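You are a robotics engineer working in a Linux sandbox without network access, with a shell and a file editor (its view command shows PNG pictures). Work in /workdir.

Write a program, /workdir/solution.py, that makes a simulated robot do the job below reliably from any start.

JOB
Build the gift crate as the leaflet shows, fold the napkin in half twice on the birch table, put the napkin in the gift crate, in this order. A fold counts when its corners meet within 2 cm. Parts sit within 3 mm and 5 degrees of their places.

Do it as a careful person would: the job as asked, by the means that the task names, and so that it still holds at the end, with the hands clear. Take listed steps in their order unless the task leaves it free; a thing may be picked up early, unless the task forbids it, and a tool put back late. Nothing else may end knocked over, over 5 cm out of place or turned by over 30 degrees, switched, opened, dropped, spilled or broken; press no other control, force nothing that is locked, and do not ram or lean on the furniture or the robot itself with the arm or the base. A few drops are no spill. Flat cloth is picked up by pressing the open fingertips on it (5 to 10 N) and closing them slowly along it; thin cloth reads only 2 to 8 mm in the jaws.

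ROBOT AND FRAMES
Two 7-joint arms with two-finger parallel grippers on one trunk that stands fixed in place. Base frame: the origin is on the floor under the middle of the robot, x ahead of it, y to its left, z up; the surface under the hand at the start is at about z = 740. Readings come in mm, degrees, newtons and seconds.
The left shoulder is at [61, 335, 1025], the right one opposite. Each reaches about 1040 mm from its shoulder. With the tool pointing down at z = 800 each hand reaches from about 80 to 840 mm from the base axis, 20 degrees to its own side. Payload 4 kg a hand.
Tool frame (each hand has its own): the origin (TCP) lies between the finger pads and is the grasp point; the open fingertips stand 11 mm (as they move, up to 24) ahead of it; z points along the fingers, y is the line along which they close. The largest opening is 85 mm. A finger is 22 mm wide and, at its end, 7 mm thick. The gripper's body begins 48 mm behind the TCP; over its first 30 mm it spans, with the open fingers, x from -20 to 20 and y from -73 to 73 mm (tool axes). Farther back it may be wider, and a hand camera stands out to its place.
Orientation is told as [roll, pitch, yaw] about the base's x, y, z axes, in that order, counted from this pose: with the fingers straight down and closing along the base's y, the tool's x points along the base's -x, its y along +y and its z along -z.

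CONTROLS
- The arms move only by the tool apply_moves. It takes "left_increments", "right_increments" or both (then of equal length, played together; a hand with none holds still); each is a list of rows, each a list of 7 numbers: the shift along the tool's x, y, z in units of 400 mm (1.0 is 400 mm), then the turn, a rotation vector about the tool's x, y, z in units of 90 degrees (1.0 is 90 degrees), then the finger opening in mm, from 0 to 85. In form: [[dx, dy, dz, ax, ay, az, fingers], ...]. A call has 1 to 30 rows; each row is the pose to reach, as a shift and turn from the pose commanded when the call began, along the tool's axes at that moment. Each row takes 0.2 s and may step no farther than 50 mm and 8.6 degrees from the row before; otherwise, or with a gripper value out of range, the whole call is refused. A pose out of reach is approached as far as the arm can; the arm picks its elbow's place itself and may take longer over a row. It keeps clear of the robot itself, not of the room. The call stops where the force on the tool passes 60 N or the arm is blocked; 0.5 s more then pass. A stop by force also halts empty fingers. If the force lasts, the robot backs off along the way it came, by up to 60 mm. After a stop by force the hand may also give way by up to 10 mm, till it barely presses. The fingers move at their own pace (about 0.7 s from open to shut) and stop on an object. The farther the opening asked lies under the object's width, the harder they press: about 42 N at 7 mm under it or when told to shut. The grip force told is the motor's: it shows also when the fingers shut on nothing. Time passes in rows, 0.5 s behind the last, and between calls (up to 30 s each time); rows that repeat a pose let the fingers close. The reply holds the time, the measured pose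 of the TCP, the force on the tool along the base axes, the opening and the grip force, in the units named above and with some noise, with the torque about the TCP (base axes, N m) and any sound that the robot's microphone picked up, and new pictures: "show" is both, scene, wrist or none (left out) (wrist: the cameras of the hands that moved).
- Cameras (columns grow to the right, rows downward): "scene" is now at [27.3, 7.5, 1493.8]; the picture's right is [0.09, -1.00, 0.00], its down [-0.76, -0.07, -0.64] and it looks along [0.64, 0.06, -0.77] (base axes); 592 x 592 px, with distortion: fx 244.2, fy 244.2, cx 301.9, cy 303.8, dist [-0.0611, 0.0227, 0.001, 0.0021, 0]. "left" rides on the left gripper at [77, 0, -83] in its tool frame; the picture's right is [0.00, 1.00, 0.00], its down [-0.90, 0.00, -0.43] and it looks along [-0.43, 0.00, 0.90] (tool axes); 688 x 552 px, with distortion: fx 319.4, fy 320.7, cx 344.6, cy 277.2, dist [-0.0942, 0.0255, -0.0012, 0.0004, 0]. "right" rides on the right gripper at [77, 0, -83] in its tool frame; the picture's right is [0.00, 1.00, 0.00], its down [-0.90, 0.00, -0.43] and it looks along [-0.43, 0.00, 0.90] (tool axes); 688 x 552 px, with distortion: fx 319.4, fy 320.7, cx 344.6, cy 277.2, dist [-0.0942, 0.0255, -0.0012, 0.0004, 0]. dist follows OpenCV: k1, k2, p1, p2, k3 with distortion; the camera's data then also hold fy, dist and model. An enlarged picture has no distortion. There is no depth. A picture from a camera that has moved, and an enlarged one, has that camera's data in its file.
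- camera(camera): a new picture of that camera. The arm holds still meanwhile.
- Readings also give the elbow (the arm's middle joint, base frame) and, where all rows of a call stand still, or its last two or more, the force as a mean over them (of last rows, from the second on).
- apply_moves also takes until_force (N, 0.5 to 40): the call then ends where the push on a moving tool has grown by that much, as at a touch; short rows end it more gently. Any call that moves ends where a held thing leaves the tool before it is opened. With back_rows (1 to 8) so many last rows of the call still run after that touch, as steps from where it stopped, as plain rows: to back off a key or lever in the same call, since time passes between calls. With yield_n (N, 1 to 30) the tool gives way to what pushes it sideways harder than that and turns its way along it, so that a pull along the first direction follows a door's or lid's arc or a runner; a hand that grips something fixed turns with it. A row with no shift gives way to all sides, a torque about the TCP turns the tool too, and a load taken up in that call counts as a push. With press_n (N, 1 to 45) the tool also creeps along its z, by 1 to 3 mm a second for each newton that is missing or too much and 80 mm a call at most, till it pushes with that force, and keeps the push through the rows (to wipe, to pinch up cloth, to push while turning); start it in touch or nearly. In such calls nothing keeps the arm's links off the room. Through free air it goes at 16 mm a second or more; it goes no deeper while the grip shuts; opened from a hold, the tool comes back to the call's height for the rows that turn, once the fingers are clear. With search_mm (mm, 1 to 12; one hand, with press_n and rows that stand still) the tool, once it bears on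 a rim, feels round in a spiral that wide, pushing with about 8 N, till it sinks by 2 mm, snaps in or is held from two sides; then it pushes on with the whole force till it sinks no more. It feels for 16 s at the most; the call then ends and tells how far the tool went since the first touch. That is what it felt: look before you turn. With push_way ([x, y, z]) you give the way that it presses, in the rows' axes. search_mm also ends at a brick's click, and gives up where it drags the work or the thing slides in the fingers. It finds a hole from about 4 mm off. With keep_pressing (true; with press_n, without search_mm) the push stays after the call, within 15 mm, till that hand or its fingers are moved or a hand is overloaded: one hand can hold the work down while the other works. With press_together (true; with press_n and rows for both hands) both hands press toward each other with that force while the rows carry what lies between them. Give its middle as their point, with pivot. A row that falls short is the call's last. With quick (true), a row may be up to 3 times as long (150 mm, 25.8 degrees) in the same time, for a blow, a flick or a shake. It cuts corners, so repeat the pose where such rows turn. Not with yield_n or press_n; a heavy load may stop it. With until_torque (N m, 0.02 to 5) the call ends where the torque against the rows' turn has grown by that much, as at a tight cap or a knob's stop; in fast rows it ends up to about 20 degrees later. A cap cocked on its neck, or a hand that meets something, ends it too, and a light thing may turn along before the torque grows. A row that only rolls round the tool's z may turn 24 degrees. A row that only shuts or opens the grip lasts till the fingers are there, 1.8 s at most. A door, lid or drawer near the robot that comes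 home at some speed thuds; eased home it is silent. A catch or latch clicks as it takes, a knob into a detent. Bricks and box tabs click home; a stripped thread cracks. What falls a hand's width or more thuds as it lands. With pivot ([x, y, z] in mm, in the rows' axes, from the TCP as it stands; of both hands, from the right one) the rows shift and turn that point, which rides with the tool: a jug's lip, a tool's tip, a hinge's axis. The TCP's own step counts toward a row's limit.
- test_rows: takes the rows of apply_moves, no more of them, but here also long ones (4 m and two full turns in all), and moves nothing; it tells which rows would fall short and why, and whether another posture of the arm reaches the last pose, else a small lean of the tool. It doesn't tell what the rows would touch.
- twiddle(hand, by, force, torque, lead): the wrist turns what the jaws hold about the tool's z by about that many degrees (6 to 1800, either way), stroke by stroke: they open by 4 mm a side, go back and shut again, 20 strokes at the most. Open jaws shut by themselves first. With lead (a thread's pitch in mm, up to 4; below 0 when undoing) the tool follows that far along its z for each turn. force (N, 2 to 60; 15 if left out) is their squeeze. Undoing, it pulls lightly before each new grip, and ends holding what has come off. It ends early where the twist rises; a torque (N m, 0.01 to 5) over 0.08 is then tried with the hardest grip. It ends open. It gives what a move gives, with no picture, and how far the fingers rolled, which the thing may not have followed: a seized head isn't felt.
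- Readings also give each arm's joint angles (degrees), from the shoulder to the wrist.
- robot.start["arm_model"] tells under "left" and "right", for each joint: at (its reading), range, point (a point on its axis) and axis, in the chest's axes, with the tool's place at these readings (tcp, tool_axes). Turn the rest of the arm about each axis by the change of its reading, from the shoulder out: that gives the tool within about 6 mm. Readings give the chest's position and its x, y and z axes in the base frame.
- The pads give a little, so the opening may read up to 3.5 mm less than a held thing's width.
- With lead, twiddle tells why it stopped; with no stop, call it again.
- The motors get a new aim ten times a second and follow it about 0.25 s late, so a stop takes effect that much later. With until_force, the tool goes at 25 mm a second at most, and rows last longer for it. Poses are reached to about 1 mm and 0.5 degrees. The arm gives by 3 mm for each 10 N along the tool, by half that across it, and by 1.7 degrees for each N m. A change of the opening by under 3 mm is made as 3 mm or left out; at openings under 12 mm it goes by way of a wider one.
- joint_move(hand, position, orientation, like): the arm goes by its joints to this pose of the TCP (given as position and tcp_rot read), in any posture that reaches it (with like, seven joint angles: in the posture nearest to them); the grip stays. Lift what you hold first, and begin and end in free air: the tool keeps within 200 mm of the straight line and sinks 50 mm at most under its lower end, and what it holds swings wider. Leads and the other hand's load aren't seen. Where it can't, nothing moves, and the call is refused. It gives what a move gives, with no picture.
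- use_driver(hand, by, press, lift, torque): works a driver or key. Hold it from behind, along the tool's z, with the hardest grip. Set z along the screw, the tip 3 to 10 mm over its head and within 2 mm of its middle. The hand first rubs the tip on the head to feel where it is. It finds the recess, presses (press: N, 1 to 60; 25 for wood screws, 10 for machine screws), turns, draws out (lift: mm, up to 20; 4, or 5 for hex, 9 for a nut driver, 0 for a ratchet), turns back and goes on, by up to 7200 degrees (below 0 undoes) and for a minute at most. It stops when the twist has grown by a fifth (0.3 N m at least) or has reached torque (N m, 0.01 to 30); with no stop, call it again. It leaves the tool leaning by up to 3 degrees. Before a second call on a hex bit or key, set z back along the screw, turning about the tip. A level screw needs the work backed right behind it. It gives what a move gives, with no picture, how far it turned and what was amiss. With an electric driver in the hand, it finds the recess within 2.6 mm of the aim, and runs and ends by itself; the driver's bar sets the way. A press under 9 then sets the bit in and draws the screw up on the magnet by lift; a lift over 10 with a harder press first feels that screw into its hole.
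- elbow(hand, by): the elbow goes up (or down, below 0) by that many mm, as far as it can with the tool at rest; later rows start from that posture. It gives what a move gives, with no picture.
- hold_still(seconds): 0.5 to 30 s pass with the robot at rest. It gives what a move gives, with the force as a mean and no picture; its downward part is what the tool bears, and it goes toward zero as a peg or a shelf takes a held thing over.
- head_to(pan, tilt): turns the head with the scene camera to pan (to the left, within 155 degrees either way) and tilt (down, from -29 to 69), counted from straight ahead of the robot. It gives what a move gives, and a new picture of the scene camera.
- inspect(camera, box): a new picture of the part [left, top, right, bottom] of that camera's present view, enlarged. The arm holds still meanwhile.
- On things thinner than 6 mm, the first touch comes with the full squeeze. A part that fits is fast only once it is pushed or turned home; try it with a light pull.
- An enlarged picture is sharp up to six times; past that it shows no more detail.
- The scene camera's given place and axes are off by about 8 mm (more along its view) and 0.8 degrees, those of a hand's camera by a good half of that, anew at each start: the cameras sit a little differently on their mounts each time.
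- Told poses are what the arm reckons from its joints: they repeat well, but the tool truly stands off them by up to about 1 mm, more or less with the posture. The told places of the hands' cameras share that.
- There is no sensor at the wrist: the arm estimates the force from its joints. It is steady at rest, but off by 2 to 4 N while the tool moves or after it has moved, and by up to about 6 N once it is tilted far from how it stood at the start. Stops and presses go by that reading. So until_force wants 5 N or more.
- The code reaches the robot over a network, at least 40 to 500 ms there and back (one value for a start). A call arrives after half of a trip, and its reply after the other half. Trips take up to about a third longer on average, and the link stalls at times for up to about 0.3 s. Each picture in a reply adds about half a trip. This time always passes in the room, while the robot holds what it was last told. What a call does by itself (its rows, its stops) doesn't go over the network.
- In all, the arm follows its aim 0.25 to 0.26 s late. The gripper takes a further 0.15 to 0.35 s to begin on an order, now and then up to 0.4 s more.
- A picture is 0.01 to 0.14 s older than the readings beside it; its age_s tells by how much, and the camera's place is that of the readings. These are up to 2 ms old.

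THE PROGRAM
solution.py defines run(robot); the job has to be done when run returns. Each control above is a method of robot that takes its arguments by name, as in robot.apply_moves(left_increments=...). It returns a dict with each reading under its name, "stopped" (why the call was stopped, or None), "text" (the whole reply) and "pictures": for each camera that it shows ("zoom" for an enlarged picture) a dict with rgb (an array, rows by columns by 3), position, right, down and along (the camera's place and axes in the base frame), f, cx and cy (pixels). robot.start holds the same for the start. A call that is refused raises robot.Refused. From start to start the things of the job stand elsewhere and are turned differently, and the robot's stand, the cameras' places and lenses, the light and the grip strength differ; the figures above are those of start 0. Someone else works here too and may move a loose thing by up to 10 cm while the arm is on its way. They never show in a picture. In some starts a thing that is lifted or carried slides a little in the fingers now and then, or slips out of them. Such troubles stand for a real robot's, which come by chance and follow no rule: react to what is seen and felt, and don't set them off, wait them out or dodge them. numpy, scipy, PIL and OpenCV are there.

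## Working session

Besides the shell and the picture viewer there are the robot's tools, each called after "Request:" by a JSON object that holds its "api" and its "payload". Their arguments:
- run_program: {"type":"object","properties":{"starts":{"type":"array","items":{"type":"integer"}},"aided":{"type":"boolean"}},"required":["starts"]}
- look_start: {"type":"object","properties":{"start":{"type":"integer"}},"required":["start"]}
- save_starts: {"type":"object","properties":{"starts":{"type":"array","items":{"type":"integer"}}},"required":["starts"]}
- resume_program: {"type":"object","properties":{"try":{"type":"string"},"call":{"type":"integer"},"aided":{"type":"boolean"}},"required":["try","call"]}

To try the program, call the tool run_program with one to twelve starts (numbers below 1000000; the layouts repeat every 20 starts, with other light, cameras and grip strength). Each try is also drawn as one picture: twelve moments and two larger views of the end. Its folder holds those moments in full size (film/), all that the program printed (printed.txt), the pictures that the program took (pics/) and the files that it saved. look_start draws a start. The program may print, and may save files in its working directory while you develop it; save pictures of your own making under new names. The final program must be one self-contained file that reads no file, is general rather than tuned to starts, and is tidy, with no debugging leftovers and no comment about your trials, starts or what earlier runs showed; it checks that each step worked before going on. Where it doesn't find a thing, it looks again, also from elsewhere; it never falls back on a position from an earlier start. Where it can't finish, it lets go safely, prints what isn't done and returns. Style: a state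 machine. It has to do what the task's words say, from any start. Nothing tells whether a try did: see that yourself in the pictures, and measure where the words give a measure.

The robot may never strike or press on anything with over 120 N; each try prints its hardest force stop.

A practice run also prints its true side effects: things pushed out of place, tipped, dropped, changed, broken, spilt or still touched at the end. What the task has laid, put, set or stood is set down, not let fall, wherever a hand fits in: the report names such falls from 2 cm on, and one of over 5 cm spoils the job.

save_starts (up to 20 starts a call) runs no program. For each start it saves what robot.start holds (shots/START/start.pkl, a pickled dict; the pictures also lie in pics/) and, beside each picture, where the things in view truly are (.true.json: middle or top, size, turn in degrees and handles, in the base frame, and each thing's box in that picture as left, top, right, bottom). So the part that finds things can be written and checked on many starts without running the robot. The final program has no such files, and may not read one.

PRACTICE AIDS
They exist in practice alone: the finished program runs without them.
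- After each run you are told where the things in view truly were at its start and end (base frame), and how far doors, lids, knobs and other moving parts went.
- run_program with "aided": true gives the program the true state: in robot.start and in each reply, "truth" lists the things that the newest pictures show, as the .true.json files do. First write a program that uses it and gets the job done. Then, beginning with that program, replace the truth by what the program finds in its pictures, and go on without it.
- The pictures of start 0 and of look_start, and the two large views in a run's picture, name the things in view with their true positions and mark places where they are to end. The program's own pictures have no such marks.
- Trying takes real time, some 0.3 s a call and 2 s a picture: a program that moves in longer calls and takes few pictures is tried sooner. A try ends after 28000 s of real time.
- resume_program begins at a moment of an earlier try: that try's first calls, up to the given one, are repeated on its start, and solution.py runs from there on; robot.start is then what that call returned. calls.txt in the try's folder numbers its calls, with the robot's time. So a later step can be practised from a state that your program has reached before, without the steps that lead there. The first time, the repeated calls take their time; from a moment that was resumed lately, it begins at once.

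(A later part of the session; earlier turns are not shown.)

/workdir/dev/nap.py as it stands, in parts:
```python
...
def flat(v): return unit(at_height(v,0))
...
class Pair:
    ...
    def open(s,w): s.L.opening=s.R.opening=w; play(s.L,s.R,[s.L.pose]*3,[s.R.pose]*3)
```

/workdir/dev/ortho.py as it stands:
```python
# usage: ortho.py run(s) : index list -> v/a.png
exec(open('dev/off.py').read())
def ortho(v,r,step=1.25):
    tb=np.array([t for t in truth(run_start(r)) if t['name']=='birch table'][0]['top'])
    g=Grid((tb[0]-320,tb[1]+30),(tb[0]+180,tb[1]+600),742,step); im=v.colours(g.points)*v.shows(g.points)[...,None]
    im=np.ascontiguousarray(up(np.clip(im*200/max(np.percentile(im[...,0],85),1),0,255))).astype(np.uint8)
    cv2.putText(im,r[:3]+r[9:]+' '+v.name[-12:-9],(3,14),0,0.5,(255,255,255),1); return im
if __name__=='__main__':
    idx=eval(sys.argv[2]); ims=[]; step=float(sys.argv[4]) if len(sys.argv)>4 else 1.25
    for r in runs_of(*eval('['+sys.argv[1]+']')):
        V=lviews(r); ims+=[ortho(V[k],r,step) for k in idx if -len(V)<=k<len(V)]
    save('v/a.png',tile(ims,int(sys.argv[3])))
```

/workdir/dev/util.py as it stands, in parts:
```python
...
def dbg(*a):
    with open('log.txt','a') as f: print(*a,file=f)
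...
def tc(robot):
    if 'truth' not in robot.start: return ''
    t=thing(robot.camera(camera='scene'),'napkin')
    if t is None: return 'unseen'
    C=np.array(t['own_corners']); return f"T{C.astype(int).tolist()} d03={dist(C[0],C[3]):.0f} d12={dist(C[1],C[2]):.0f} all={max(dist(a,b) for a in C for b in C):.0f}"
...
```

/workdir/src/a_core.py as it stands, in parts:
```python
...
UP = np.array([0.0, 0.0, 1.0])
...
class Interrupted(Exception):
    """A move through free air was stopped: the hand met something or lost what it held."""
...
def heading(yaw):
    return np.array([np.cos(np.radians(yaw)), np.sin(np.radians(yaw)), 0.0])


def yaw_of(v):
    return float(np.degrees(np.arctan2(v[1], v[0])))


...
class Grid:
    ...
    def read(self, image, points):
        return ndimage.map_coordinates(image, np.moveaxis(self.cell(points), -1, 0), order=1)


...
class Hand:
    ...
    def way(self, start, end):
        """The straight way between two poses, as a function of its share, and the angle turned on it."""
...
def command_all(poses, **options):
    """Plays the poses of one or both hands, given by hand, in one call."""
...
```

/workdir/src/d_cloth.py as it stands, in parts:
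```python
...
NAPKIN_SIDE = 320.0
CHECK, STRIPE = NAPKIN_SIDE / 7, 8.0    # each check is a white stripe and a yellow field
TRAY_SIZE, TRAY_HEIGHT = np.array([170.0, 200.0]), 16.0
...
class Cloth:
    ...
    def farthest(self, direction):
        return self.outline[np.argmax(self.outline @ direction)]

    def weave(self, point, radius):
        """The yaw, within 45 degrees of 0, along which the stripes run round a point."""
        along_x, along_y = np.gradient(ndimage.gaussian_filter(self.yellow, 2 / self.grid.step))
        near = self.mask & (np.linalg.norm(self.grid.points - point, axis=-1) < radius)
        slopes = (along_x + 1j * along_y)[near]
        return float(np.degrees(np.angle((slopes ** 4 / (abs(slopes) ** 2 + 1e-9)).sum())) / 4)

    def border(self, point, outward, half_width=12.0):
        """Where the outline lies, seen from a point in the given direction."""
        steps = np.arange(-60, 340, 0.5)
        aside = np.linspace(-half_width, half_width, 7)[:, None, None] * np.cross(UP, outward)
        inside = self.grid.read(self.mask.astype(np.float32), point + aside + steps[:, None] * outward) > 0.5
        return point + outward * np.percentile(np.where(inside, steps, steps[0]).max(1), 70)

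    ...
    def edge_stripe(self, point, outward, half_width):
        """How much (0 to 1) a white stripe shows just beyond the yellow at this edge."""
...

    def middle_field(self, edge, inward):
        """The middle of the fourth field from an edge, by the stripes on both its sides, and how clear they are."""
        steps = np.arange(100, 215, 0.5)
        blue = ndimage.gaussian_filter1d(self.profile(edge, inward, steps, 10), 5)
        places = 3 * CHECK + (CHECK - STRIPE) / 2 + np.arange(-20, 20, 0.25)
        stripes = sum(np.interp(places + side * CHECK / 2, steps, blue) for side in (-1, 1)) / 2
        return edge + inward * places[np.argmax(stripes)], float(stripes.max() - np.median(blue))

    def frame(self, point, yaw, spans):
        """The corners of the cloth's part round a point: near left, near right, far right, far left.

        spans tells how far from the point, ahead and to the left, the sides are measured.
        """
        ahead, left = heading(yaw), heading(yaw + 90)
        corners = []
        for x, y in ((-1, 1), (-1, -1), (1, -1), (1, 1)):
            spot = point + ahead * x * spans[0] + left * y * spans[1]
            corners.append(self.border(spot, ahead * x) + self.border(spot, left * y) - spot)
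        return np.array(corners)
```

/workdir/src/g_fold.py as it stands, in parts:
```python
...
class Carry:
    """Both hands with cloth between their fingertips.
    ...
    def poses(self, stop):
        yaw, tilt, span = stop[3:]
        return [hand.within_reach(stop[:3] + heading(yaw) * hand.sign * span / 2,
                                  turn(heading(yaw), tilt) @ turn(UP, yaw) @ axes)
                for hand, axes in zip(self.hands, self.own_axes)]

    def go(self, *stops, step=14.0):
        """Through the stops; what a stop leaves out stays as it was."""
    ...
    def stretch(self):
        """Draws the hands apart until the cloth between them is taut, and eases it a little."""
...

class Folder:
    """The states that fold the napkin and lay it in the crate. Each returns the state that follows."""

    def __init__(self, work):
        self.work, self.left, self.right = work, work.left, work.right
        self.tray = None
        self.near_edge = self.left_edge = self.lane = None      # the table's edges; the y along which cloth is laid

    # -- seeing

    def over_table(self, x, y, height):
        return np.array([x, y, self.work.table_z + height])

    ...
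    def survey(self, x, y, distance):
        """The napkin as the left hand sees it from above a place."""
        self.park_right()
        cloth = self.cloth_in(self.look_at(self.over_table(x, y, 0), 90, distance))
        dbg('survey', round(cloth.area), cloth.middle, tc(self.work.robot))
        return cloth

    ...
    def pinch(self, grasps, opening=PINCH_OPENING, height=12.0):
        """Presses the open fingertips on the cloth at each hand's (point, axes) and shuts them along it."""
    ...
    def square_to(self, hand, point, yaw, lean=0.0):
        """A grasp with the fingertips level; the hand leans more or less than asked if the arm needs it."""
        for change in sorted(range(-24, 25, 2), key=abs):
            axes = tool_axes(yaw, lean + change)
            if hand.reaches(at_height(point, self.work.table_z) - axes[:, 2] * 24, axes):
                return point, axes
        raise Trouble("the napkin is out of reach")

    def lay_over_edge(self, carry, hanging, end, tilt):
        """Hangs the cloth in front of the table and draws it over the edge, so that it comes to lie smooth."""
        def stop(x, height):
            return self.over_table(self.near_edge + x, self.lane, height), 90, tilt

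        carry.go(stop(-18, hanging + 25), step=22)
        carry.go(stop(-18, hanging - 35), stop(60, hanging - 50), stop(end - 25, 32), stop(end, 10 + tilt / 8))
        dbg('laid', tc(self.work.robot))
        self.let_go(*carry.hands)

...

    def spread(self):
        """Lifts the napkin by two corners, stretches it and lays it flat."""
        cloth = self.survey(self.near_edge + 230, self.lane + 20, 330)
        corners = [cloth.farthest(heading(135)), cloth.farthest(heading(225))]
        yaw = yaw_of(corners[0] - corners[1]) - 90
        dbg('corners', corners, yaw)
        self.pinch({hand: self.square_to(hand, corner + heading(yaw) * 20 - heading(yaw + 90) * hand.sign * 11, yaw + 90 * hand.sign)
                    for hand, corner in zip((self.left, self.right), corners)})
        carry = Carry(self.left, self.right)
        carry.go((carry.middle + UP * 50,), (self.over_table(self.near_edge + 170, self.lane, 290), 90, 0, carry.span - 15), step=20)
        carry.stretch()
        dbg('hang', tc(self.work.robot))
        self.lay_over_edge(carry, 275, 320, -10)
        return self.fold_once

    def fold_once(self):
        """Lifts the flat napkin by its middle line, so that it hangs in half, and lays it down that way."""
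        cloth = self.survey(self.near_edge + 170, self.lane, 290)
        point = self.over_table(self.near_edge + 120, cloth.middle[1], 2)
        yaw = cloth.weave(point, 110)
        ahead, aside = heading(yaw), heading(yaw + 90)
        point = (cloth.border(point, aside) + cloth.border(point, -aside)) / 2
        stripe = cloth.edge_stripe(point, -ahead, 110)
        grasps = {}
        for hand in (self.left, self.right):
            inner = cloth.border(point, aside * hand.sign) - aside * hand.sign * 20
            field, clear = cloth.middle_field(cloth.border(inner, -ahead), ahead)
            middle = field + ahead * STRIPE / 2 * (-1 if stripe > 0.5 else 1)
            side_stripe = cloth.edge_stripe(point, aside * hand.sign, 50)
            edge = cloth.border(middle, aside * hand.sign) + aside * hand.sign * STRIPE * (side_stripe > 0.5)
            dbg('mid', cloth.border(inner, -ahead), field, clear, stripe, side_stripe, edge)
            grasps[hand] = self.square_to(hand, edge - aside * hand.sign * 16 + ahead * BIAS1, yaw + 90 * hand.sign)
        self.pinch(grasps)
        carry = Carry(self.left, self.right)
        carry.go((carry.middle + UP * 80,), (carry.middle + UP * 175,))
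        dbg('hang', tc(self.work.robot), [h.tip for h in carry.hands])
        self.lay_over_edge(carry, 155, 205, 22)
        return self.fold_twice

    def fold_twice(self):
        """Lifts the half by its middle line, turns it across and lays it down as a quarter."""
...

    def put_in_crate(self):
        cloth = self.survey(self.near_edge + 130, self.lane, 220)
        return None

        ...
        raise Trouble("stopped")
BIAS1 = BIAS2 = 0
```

View /workdir/v/a.png

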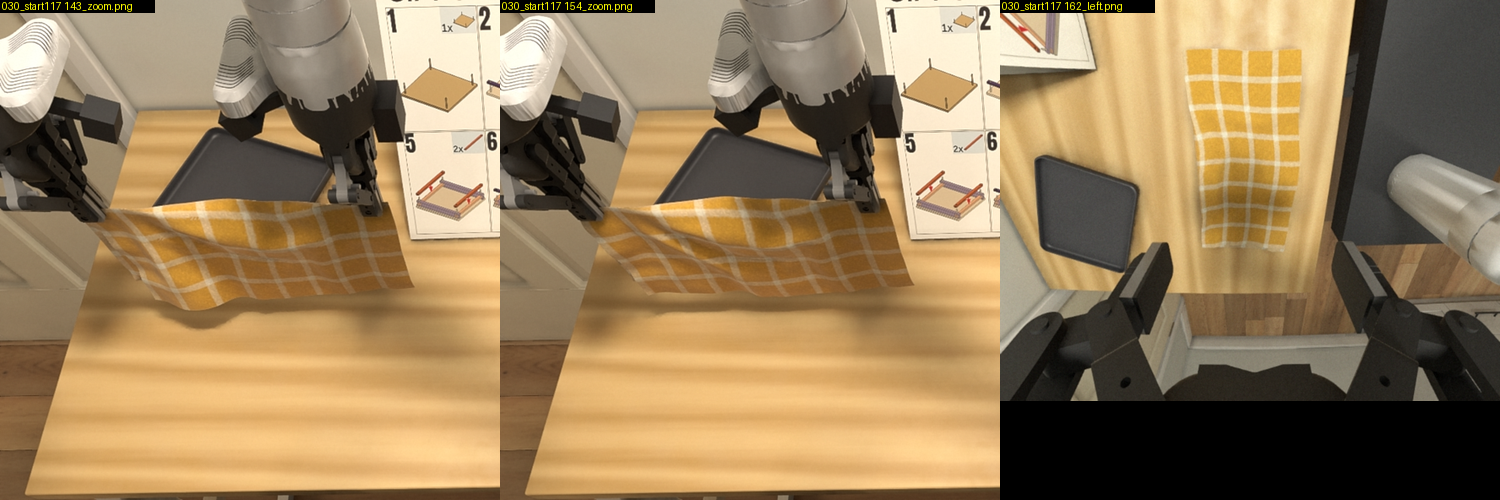

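```bash
cd /workdir; python3 - <<'E'
s=open('src/d_cloth.py').read()
s=s.replace("CHECK, STRIPE = NAPKIN_SIDE / 7, 8.0    # each check is a white stripe and a yellow field","STRIPE = 7.5            # the width of the check's white stripes; one may run along an edge")
s=s[:s.index('    def middle_field')]+s[s.index('    def frame('):]
s=s.replace('''    def frame(''','''    def edge(self, point, outward, half_width):
        """Where the cloth ends, seen from a point in the given direction, with a white stripe if it shows one."""
        share = self.edge_stripe(point, outward, half_width)
        dbg('   stripe', round(share, 2))
        return self.border(point, outward) + outward * STRIPE * (share > 0.6)

    def frame(''')
open('src/d_cloth.py','w').write(s)
s=open('src/g_fold.py').read()
old=s[s.index('    def spread(self):'):s.index('    def put_in_crate')]
new='''    def spread(self):
        """Lifts the napkin near two corners, stretches it and lays it flat."""
        cloth = self.survey(self.near_edge + 200, self.lane - 30, 330)
        corners = [cloth.farthest(heading(135)), cloth.farthest(heading(225))]
        yaw = yaw_of(corners[0] - corners[1]) - 90
        ahead, aside = heading(yaw), heading(yaw + 90)
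        grasps = {}
        for hand, corner in zip((self.left, self.right), corners):
            edge = cloth.border(corner + ahead * HEM - aside * hand.sign * 40, aside * hand.sign, 20)
            grasps[hand] = self.square_to(hand, edge - aside * hand.sign * 14, yaw + 90 * hand.sign)
        self.pinch(grasps, 56, 20)
        carry = Carry(self.left, self.right)
        carry.go((carry.middle + UP * 50,), (self.over_table(self.near_edge + 170, self.lane, 290), 90, 0, carry.span - 15), step=20)
        carry.stretch()
        carry.shake()
        dbg('hang', tc(self.work.robot), [h.tip for h in carry.hands])
        self.lay_over_edge(carry, 245, 265, 0)
        return self.fold_once if self.work.visits['spread'] > 1 else self.spread

    def fold_once(self):
        """Lifts the flat napkin by its middle line, so that it hangs in half, and lays it down that way."""
        cloth = self.survey(self.near_edge + 170, self.lane - 30, 290)
        point = self.over_table(self.near_edge + 120, cloth.middle[1], 2)
        yaw = cloth.weave(point, 110)
        ahead, aside = heading(yaw), heading(yaw + 90)
        grasps = {}
        for hand in (self.left, self.right):
            outward = aside * hand.sign
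            middle = cloth.edge(cloth.border(point, outward) - outward * 40, -ahead, 25) + ahead * (NAPKIN_SIDE / 2 + BIAS1)
            grasps[hand] = self.square_to(hand, cloth.edge(middle, outward, 25) - outward * 16, yaw + 90 * hand.sign)
        self.pinch(grasps)
        carry = Carry(self.left, self.right)
        carry.go((carry.middle + UP * 80,), (carry.middle + UP * 190,))
        dbg('hang', tc(self.work.robot), [h.tip for h in carry.hands])
        carry.stretch()
        carry.shake()
        dbg('hang', tc(self.work.robot), [h.tip for h in carry.hands])
        self.lay_over_edge(carry, 150, 245, 22)
        return self.fold_twice

    def fold_twice(self):
        """Lifts the half by its middle line, turns it across and lays it down as a quarter."""
        cloth = self.survey(self.near_edge + 170, self.lane - 30, 270)
        yaw = cloth.weave(cloth.middle, 200)
        ahead, aside = heading(yaw), heading(yaw + 90)
        grasps = {}
        for hand, inset, lean in ((self.left, 26, 15), (self.right, 16, -12)):
            outward = ahead * hand.sign
            inner = cloth.border(cloth.middle, outward) - outward * 40
            ends = [cloth.edge(inner, side, 25) for side in (aside, -aside)]
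            edge = cloth.border(np.mean(ends, 0), outward)
            dbg('mid', ends, edge)
            grasps[hand] = self.square_to(hand, edge - outward * inset + aside * BIAS2, yaw + 180, lean)
        self.pinch(grasps)
        carry = Carry(self.left, self.right)
        carry.go((carry.middle + UP * 80,), (carry.middle + UP * 190,))
        dbg('hang', tc(self.work.robot), [h.tip for h in carry.hands])
        carry.go((self.over_table(self.near_edge + 120, self.lane, 190), 90, 15), step=20)
        carry.stretch()
        carry.shake()
        dbg('hang', tc(self.work.robot), [h.tip for h in carry.hands])
        self.lay_over_edge(carry, 150, 245, 22)
        return self.put_in_crate

'''
s=s.replace(old,new).replace("BIAS1 = BIAS2 = 0","BIAS1 = BIAS2 = 0\nHEM=55")
s=s.replace("self.survey(self.near_edge + 130, self.lane, 220)","self.survey(self.near_edge + 170, self.lane - 20, 220)")
s=s.replace('''

class Folder:''','''
    def shake(self):
        """Swings the hanging cloth to and fro, so that hems and flutes fall out."""
        across = np.r_[heading(self.stop[3] + 90), 0, 0, 0]
        rows = [self.poses(self.stop + across * shift) for shift in [28, 28, -28, -28] * 2 + [0] * 6]
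        if command_all(dict(zip(self.hands, zip(*rows))), quick=True):
            raise Interrupted(self.hands[0].stopped)


class Folder:''')
s=s.replace("carry.go(stop(-18, hanging - 35), stop(60, hanging - 50), stop(end - 25, 32), stop(end, 10 + tilt / 8))","carry.go(stop(-18, hanging - 35), stop(60, hanging - 55), stop(end - 25, 32), stop(end, 10 + tilt / 8))")
open('src/g_fold.py','w').write(s)
E
bash dev/mk e18
```

```text
(no output)
```

Request:
{"api": "run_program", "payload": {"starts": [101,105,114,117], "aided": true}}

```text
start 101: the program ran to its end; ended at 297 s after 156 calls; force stops 0; side effects: none; picture: runs/031_start101/film.png
truly, at the start (base frame, mm): gift crate middle [400.0, -20.0, 770.0], turned -73.0 degrees; purple slat middle [218.0, -189.0, 744.0], turned -89.0 degrees; purple slat middle [284.0, -320.0, 752.0], turned -90.0 degrees; orange slat middle [461.0, -318.0, 752.0], turned -90.0 degrees; orange slat middle [497.0, -320.0, 752.0], turned -90.0 degrees; purple slat middle [319.0, -322.0, 752.0], turned -90.0 degrees; purple slat middle [355.0, -318.0, 752.0], turned -90.0 degrees; orange slat middle [636.0, -317.0, 744.0], turned -90.0 degrees; orange slat middle [568.0, -318.0, 752.0], turned -90.0 degrees; purple slat middle [390.0, -320.0, 752.0], turned -90.0 degrees; purple slat middle [426.0, -322.0, 752.0], turned -90.0 degrees; napkin middle [614.0, 462.0, 759.0], its own corners [[556.0, 567.0, 745.0], [519.0, 389.0, 756.0], [669.0, 353.0, 745.0], [712.0, 530.0, 745.0]], 30% lying open; birch table top [498.0, 100.0, 740.0], turned -90.0 degrees; gift crate top [400.0, -20.0, 751.0], turned -73.0 degrees; crate leaflet middle [669.0, 36.0, 873.0], turned -91.0 degrees; slat board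 middle [408.0, -320.0, 744.0], turned -90.0 degrees
truly, at the end (base frame, mm): gift crate middle [400.0, -20.0, 770.0], turned -73.0 degrees; purple slat middle [218.0, -189.0, 744.0], turned -89.0 degrees; purple slat middle [284.0, -320.0, 752.0], turned -90.0 degrees; purple slat middle [319.0, -322.0, 752.0], turned -90.0 degrees; purple slat middle [355.0, -318.0, 752.0], turned -90.0 degrees; purple slat middle [390.0, -320.0, 752.0], turned -90.0 degrees; purple slat middle [426.0, -322.0, 752.0], turned -90.0 degrees; napkin middle [403.0, 348.0, 744.0], its own corners [[296.0, 507.0, 746.0], [313.0, 191.0, 744.0], [399.0, 195.0, 741.0], [471.0, 500.0, 741.0]], 51% lying open; birch table top [498.0, 100.0, 740.0], turned -90.0 degrees; gift crate top [400.0, -20.0, 751.0], turned -73.0 degrees; napkin tray middle [613.0, 461.0, 748.0], turned -102.0 degrees; crate leaflet middle [669.0, 36.0, 873.0], turned -91.0 degrees

start 105: the program ran to its end; ended at 217 s after 79 calls; force stops 0; side effects: gift napkin is still touched; picture: runs/031_start105/film.png
truly, at the start (base frame, mm): gift crate middle [404.0, -109.0, 770.0], turned -85.0 degrees; purple slat middle [240.0, -425.0, 752.0], turned -89.0 degrees; purple slat middle [276.0, -426.0, 752.0], turned -89.0 degrees; orange slat middle [453.0, -419.0, 752.0], turned -89.0 degrees; orange slat middle [514.0, -470.0, 752.0], turned -94.0 degrees; purple slat middle [312.0, -427.0, 752.0], turned -89.0 degrees; purple slat middle [347.0, -422.0, 752.0], turned -89.0 degrees; orange slat middle [696.0, -446.0, 744.0], turned -106.0 degrees; orange slat middle [560.0, -417.0, 752.0], turned -89.0 degrees; purple slat middle [382.0, -423.0, 752.0], turned -89.0 degrees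; purple slat middle [418.0, -424.0, 752.0], turned -89.0 degrees; napkin middle [629.0, 319.0, 759.0], its own corners [[518.0, 365.0, 745.0], [600.0, 203.0, 756.0], [740.0, 269.0, 745.0], [662.0, 433.0, 745.0]], 30% lying open; birch table top [498.0, 0.0, 740.0], turned -90.0 degrees; gift crate top [404.0, -109.0, 751.0], turned -85.0 degrees; crate leaflet middle [654.0, -57.0, 873.0], turned -88.0 degrees; slat board middle [400.0, -423.0, 744.0], turned -89.0 degrees
truly, at the end (base frame, mm): gift crate middle [404.0, -109.0, 770.0], turned -85.0 degrees; purple slat middle [240.0, -425.0, 752.0], turned -89.0 degrees; purple slat middle [276.0, -426.0, 752.0], turned -89.0 degrees; orange slat middle [453.0, -419.0, 752.0], turned -89.0 degrees; purple slat middle [312.0, -427.0, 752.0], turned -89.0 degrees; purple slat middle [347.0, -422.0, 752.0], turned -89.0 degrees; orange slat middle [696.0, -446.0, 744.0], turned -106.0 degrees; orange slat middle [560.0, -417.0, 752.0], turned -89.0 degrees; purple slat middle [382.0, -423.0, 752.0], turned -89.0 degrees; purple slat middle [418.0, -424.0, 752.0], turned -89.0 degrees; napkin middle [375.0, 381.0, 892.0], its own corners [[363.0, 378.0, 973.0], [327.0, 378.0, 807.0], [469.0, 384.0, 741.0], [383.0, 449.0, 810.0]], 11% lying open; birch table top [498.0, 0.0, 740.0], turned -90.0 degrees; gift crate top [404.0, -109.0, 751.0], turned -85.0 degrees; napkin tray middle [629.0, 318.0, 748.0], turned -63.0 degrees

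start 114: the program ran to its end; ended at 433 s after 183 calls; force stops 0; side effects: none; picture: runs/031_start114/film.png
truly, at the start (base frame, mm): gift crate middle [502.0, -185.0, 770.0], turned -80.0 degrees; purple slat middle [348.0, -468.0, 752.0], turned -90.0 degrees; purple slat middle [384.0, -470.0, 752.0], turned -90.0 degrees; orange slat middle [561.0, -468.0, 752.0], turned -90.0 degrees; orange slat middle [597.0, -470.0, 752.0], turned -90.0 degrees; purple slat middle [419.0, -472.0, 752.0], turned -90.0 degrees; purple slat middle [455.0, -468.0, 752.0], turned -90.0 degrees; orange slat middle [733.0, -479.0, 744.0], turned -98.0 degrees; orange slat middle [668.0, -468.0, 752.0], turned -90.0 degrees; purple slat middle [490.0, -470.0, 752.0], turned -90.0 degrees; purple slat middle [526.0, -472.0, 752.0], turned -90.0 degrees; napkin middle [757.0, 267.0, 759.0], its own corners [[659.0, 336.0, 745.0], [704.0, 160.0, 756.0], [855.0, 194.0, 745.0], [815.0, 371.0, 745.0]], 30% lying open; birch table top [598.0, -50.0, 740.0], turned -90.0 degrees; gift crate top [502.0, -185.0, 751.0], turned -80.0 degrees; slat board middle [508.0, -470.0, 744.0], turned -90.0 degrees; crate leaflet middle [766.0, -105.0, 873.0], turned -91.0 degrees
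truly, at the end (base frame, mm): gift crate middle [502.0, -185.0, 770.0], turned -80.0 degrees; purple slat middle [348.0, -468.0, 752.0], turned -90.0 degrees; purple slat middle [384.0, -470.0, 752.0], turned -90.0 degrees; orange slat middle [561.0, -468.0, 752.0], turned -90.0 degrees; orange slat middle [597.0, -470.0, 752.0], turned -90.0 degrees; purple slat middle [419.0, -472.0, 752.0], turned -90.0 degrees; purple slat middle [455.0, -468.0, 752.0], turned -90.0 degrees; orange slat middle [733.0, -479.0, 744.0], turned -98.0 degrees; orange slat middle [668.0, -468.0, 752.0], turned -90.0 degrees; purple slat middle [490.0, -470.0, 752.0], turned -90.0 degrees; purple slat middle [526.0, -472.0, 752.0], turned -90.0 degrees; napkin middle [487.0, 253.0, 744.0], its own corners [[407.0, 154.0, 742.0], [423.0, 182.0, 741.0], [393.0, 214.0, 741.0], [420.0, 164.0, 741.0]], 29% lying open; birch table top [598.0, -50.0, 740.0], turned -90.0 degrees; gift crate top [502.0, -185.0, 751.0], turned -80.0 degrees; napkin tray middle [756.0, 266.0, 748.0], turned -76.0 degrees; slat board middle [508.0, -470.0, 744.0], turned -90.0 degrees

start 117: the program ran to its end; ended at 363 s after 154 calls; force stops 0; side effects: none; picture: runs/031_start117/film.png
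truly, at the start (base frame, mm): gift crate middle [406.0, -103.0, 770.0], turned -93.0 degrees; purple slat middle [252.0, -412.0, 752.0], turned -90.0 degrees; purple slat middle [287.0, -414.0, 752.0], turned -90.0 degrees; orange slat middle [465.0, -413.0, 752.0], turned -90.0 degrees; orange slat middle [500.0, -415.0, 752.0], turned -90.0 degrees; purple slat middle [323.0, -416.0, 752.0], turned -90.0 degrees; purple slat middle [358.0, -412.0, 752.0], turned -90.0 degrees; orange slat middle [536.0, -417.0, 752.0], turned -90.0 degrees; orange slat middle [571.0, -413.0, 752.0], turned -90.0 degrees; purple slat middle [394.0, -414.0, 752.0], turned -90.0 degrees; purple slat middle [429.0, -417.0, 752.0], turned -90.0 degrees; napkin middle [630.0, 402.0, 759.0], its own corners [[590.0, 515.0, 745.0], [524.0, 346.0, 756.0], [666.0, 286.0, 745.0], [737.0, 453.0, 745.0]], 30% lying open; birch table top [498.0, 0.0, 740.0], turned -90.0 degrees; gift crate top [406.0, -103.0, 751.0], turned -93.0 degrees; slat board middle [412.0, -414.0, 744.0], turned -90.0 degrees; crate leaflet middle [646.0, -44.0, 873.0], turned -89.0 degrees
truly, at the end (base frame, mm): gift crate middle [406.0, -103.0, 770.0], turned -93.0 degrees; orange slat middle [465.0, -413.0, 752.0], turned -90.0 degrees; orange slat middle [500.0, -415.0, 752.0], turned -90.0 degrees; purple slat middle [358.0, -412.0, 752.0], turned -90.0 degrees; orange slat middle [536.0, -417.0, 752.0], turned -90.0 degrees; orange slat middle [571.0, -413.0, 752.0], turned -90.0 degrees; purple slat middle [394.0, -414.0, 752.0], turned -90.0 degrees; purple slat middle [429.0, -417.0, 752.0], turned -90.0 degrees; napkin middle [387.0, 304.0, 742.0], its own corners [[293.0, 468.0, 747.0], [310.0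, 151.0, 743.0], [328.0, 145.0, 741.0], [324.0, 466.0, 741.0]], 52% lying open; napkin tray middle [631.0, 400.0, 748.0], turned -111.0 degrees; crate leaflet middle [646.0, -44.0, 873.0], turned -89.0 degrees
```

```bash
cd /workdir; bash dev/lg 31 "   stripe|tray|corner|edges|snatch|- get|- free|- draw" | sed 's/\.[0-9]*\([] ,]\)/\1/g;' | grep -v "^pinch" > /tmp/a; bash dev/lg 31 "   stripe|tray|corner|edges|snatch|- get|- free|- draw|survey" | sed -E '/^(pinch|taut)/! s/([0-9])\.[0-9]+/\1/g; /^pinch/ s/ T.*//'; python3 dev/ortho.py 31 "[9,10,11,12,13]" 5 1.4
```

```text
#### runs/031_start101
touch [([545,424,745 ])]
pinch [4.5]
- spread
touch [([381,474,741]),([367 ,247,741])]
pinch [2.5,2.5]
taut 285.3537498368526 [2.5,2.5] [[-0.1,-3.3,-0.8],[-0.2,4.3,1.6]]
hang T[[363,521,995],[372,208,987],[370,161,861],[338,459,817]] d03=190 d12=134 all=384 [([ 375,485,1029 ]),([ 375,203 ,1030])]
laid T[[438,521,748],[424,207,745],[304,152,741],[259,467,743]] d03=187 d12=132 all=393
- spread
touch [([322 ,442,741]),([358,177,741])]
pinch [2.0,2.5]
taut 286.84096339072 [2.0,2.5] [[-1.0,-4.7,-0.5],[-0.7,3.7,1.0]]
hang T[[364,518,798],[367,210,796],[373,183,1004],[368,502,980]] d03=183 d12=210 all=393 [([ 376,485,1030 ]),([ 375,202,1029])]
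laid T[[248,522,746],[243,206,744],[446,185,741],[428,503,745]] d03=181 d12=204 all=391
- fold_once
touch [([416,483,741]),([402,206,741])]
pinch [4.8,2.5]
hang T[[420,509,770],[402,195,785],[419,192,871],[420,501,940]] d03=170 d12=88 all=343 [([417,483,928 ]),([402,206,927 ])]
taut 283.767586752057 [2.5,2.5] [[-1.6,-3.2,-0.7],[-0.1,3.0,0.0]]
hang T[[425,508,775],[415,195,789],[420,197,872],[420,503,944]] d03=169 d12=83 all=345 [([417,485,931 ]),([401,205,930 ])]
laid T[[296,507,745],[313,191,744],[399,194,741],[455,502,763]] d03=160 d12=86 all=342
- fold_twice
mid [([412,503,741 ]),([419,194,741 ])] [456 349 741 ]
mid [([353,501,741 ]),([360,191,741 ])] [316 345 741 ]
INTERRUPTED the arm fell short
- recover
t=293 left p=[436 348 822] rot=[0,-15,-178] F=[-1,-0,-0] w=44 q=[14,38,25,103,-16,57,18] stop=None
t=296 right p=[339 268 880] rot=[0,9,-162] F=[0,0,0] w=44 q=[66,52,-5,56,13,66,-56] stop=None
TROUBLE stopped
#### runs/031_start105
touch [([589,242,757 ])]
pinch [2.4]
- spread
touch [([391,344,742]),([362 ,174,755])]
pinch [4.0,0.0]
INTERRUPTED the napkin has left the fingers
- recover
t=216 left p=[ 370.3 1045] rot=[0,-2,91] F=[0,17,-11] w=4 q=[17,2,29,105,2,73,100] stop=None
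t=216 right p=[ 374.2 1058] rot=[1,7,-89] F=[0,-15,9] w=0 q=[51,46,-27,38,18,91,23] stop=None
TROUBLE stopped
#### runs/031_start114
touch [([705,200,745 ])]
pinch [2.9]
- spread
touch [([500,309,742]),([468,105,741])]
pinch [4.8,5.5]
taut 255.60005653339718 [3.6,2.1] [[-0.5,0.1,-0.9],[0.6,1.2,0.9]]
hang T[[465,369,992],[462,138,978],[461,122,810],[465,424,810]] d03=190 d12=169 all=332 [([ 473,381,1029 ]),([ 473,130,1030])]
laid T[[526,366,742],[517,129,742],[355,109,741],[359,430,743]] d03=179 d12=163 all=340
- spread
touch [([416,398,741]),([411,125,741])]
pinch [2.1,9.1]
taut 288.1909516635392 [2.1,8.7] [[0.5,-2.8,-0.5],[-0.4,1.7,0.7]]
hang T[[493,411,799],[461,122,792],[468,106,993],[456,426,1004]] d03=209 d12=202 all=371 [([ 472,398,1029 ]),([ 472,114,1031])]
laid T[[347,440,742],[331,124,741],[531,106,742],[531,426,746]] d03=185 d12=201 all=381
- fold_once
touch [([513,404,741]),([492,111 ,741])]
pinch [4.8,4.8]
hang T[[535,433,784],[489,125,767],[497,101,795],[528,418,781]] d03=17 d12=38 all=334 [([513,404 ,927 ]),([490,112,927 ])]
taut 303.7970674538958 [2.1,1.5] [[1.1,-3.2,-0.4],[1.5,3.0,-0.2]]
hang T[[521,436,787],[479,127,772],[482,102,799],[513,418,785]] d03=20 d12=37 all=336 [([513,408,931 ]),([492,108,931 ])]
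laid T[[407,440,742],[392,122,741],[419,98,741],[405,417,741]] d03=23 d12=36 all=342
- fold_twice
mid [([535,422,742]),([504,94,742])] [559 254 742]
mid [([468,427,742]),([438,99,742])] [413 267 742]
touch [([534,257,744]),([429,266,743])]
pinch [3.2,4.4]
hang T[[392,268,781],[418,259,792],[448,256,766],[400,268,793]] d03=14 d12=40 all=59 [([534 ,256,929 ]),([431,267,926])]
taut 113.34638221393702 [2.9,2.5] [[0.4,-3.0,-0.2],[0.6,4.3,-0.1]]
hang T[[436,161,788],[432,185,795],[434,216,769],[431,170,798]] d03=14 d12=41 all=58 [([423 ,311,929 ]),([422,202 ,930])]
laid T[[407,154,742],[423,182,741],[393,214,741],[419,164,741]] d03=16 d12=44 all=62
- put_in_crate
#### runs/031_start117
touch [([563,375,745 ])]
pinch [2.9]
- spread
touch [([411 ,453 ,741]),([373,250,741])]
pinch [2.4,5.6]
taut 255.8513681592339 [2.4,2.4] [[-0.5,-6.0,2.5],[1.2,5.3,-1.1]]
hang T[[335,456,1039],[356,168,981],[350,148,877],[374,369,824]] d03=235 d12=106 all=348 [([ 374,427,1029 ]),([ 375,174 ,1030 ])]
laid T[[453,457,784],[423,165,763],[345,101,760],[268,369,742]] d03=209 d12=101 all=373
- spread
touch [([333 ,353 ,741]),([395 ,113,741])]
pinch [8.8,2.4]
taut 279.7363432699124 [8.8,2.4] [[-0.2,-2.4,1.2],[1.2,3.0,0.3]]
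hang T[[342,471,793],[370,173,792],[364,156,991],[369,465,989]] d03=198 d12=200 all=373 [([ 375,438,1030 ]),([ 375,163,1030 ])]
laid T[[234,465,748],[249,155,748],[433,158,746],[433,468,743]] d03=199 d12=184 all=366
- fold_once
touch [([403 ,440,742]),([415,167,741])]
pinch [1.9,8.3]
hang T[[411,475,770],[410,163,778],[416,153,796],[415,470,801]] d03=32 d12=21 all=323 [([403,442 ,928 ]),([415,166,927])]
taut 285.65652419862175 [1.9,1.9] [[-0.4,-4.7,2.1],[0.9,2.6,-0.5]]
hang T[[389,474,774],[405,162,783],[412,153,802],[397,469,803]] d03=30 d12=22 all=323 [([403,445,932]),([417,163,931 ])]
laid T[[293,468,747],[310,151,743],[328,145,741],[324,466,741]] d03=32 d12=19 all=325
- fold_twice
mid [([415,456,742]),([421,139,742])] [458 298 742]
mid [([354,458,742]),([360,147,742])] [316 302 742]
INTERRUPTED the arm fell short
- recover
t=359 left p=[437 298.5] rot=[0,-15,-179] F=[-0,-0,0] w=44 q=[13,38,14,102,-11,57,6] stop=None
t=362 right p=[333 259 865] rot=[0,10,-170] F=[0,-1,0] w=44 q=[71,51,4,61,8,63,-63] stop=None
TROUBLE stopped
```

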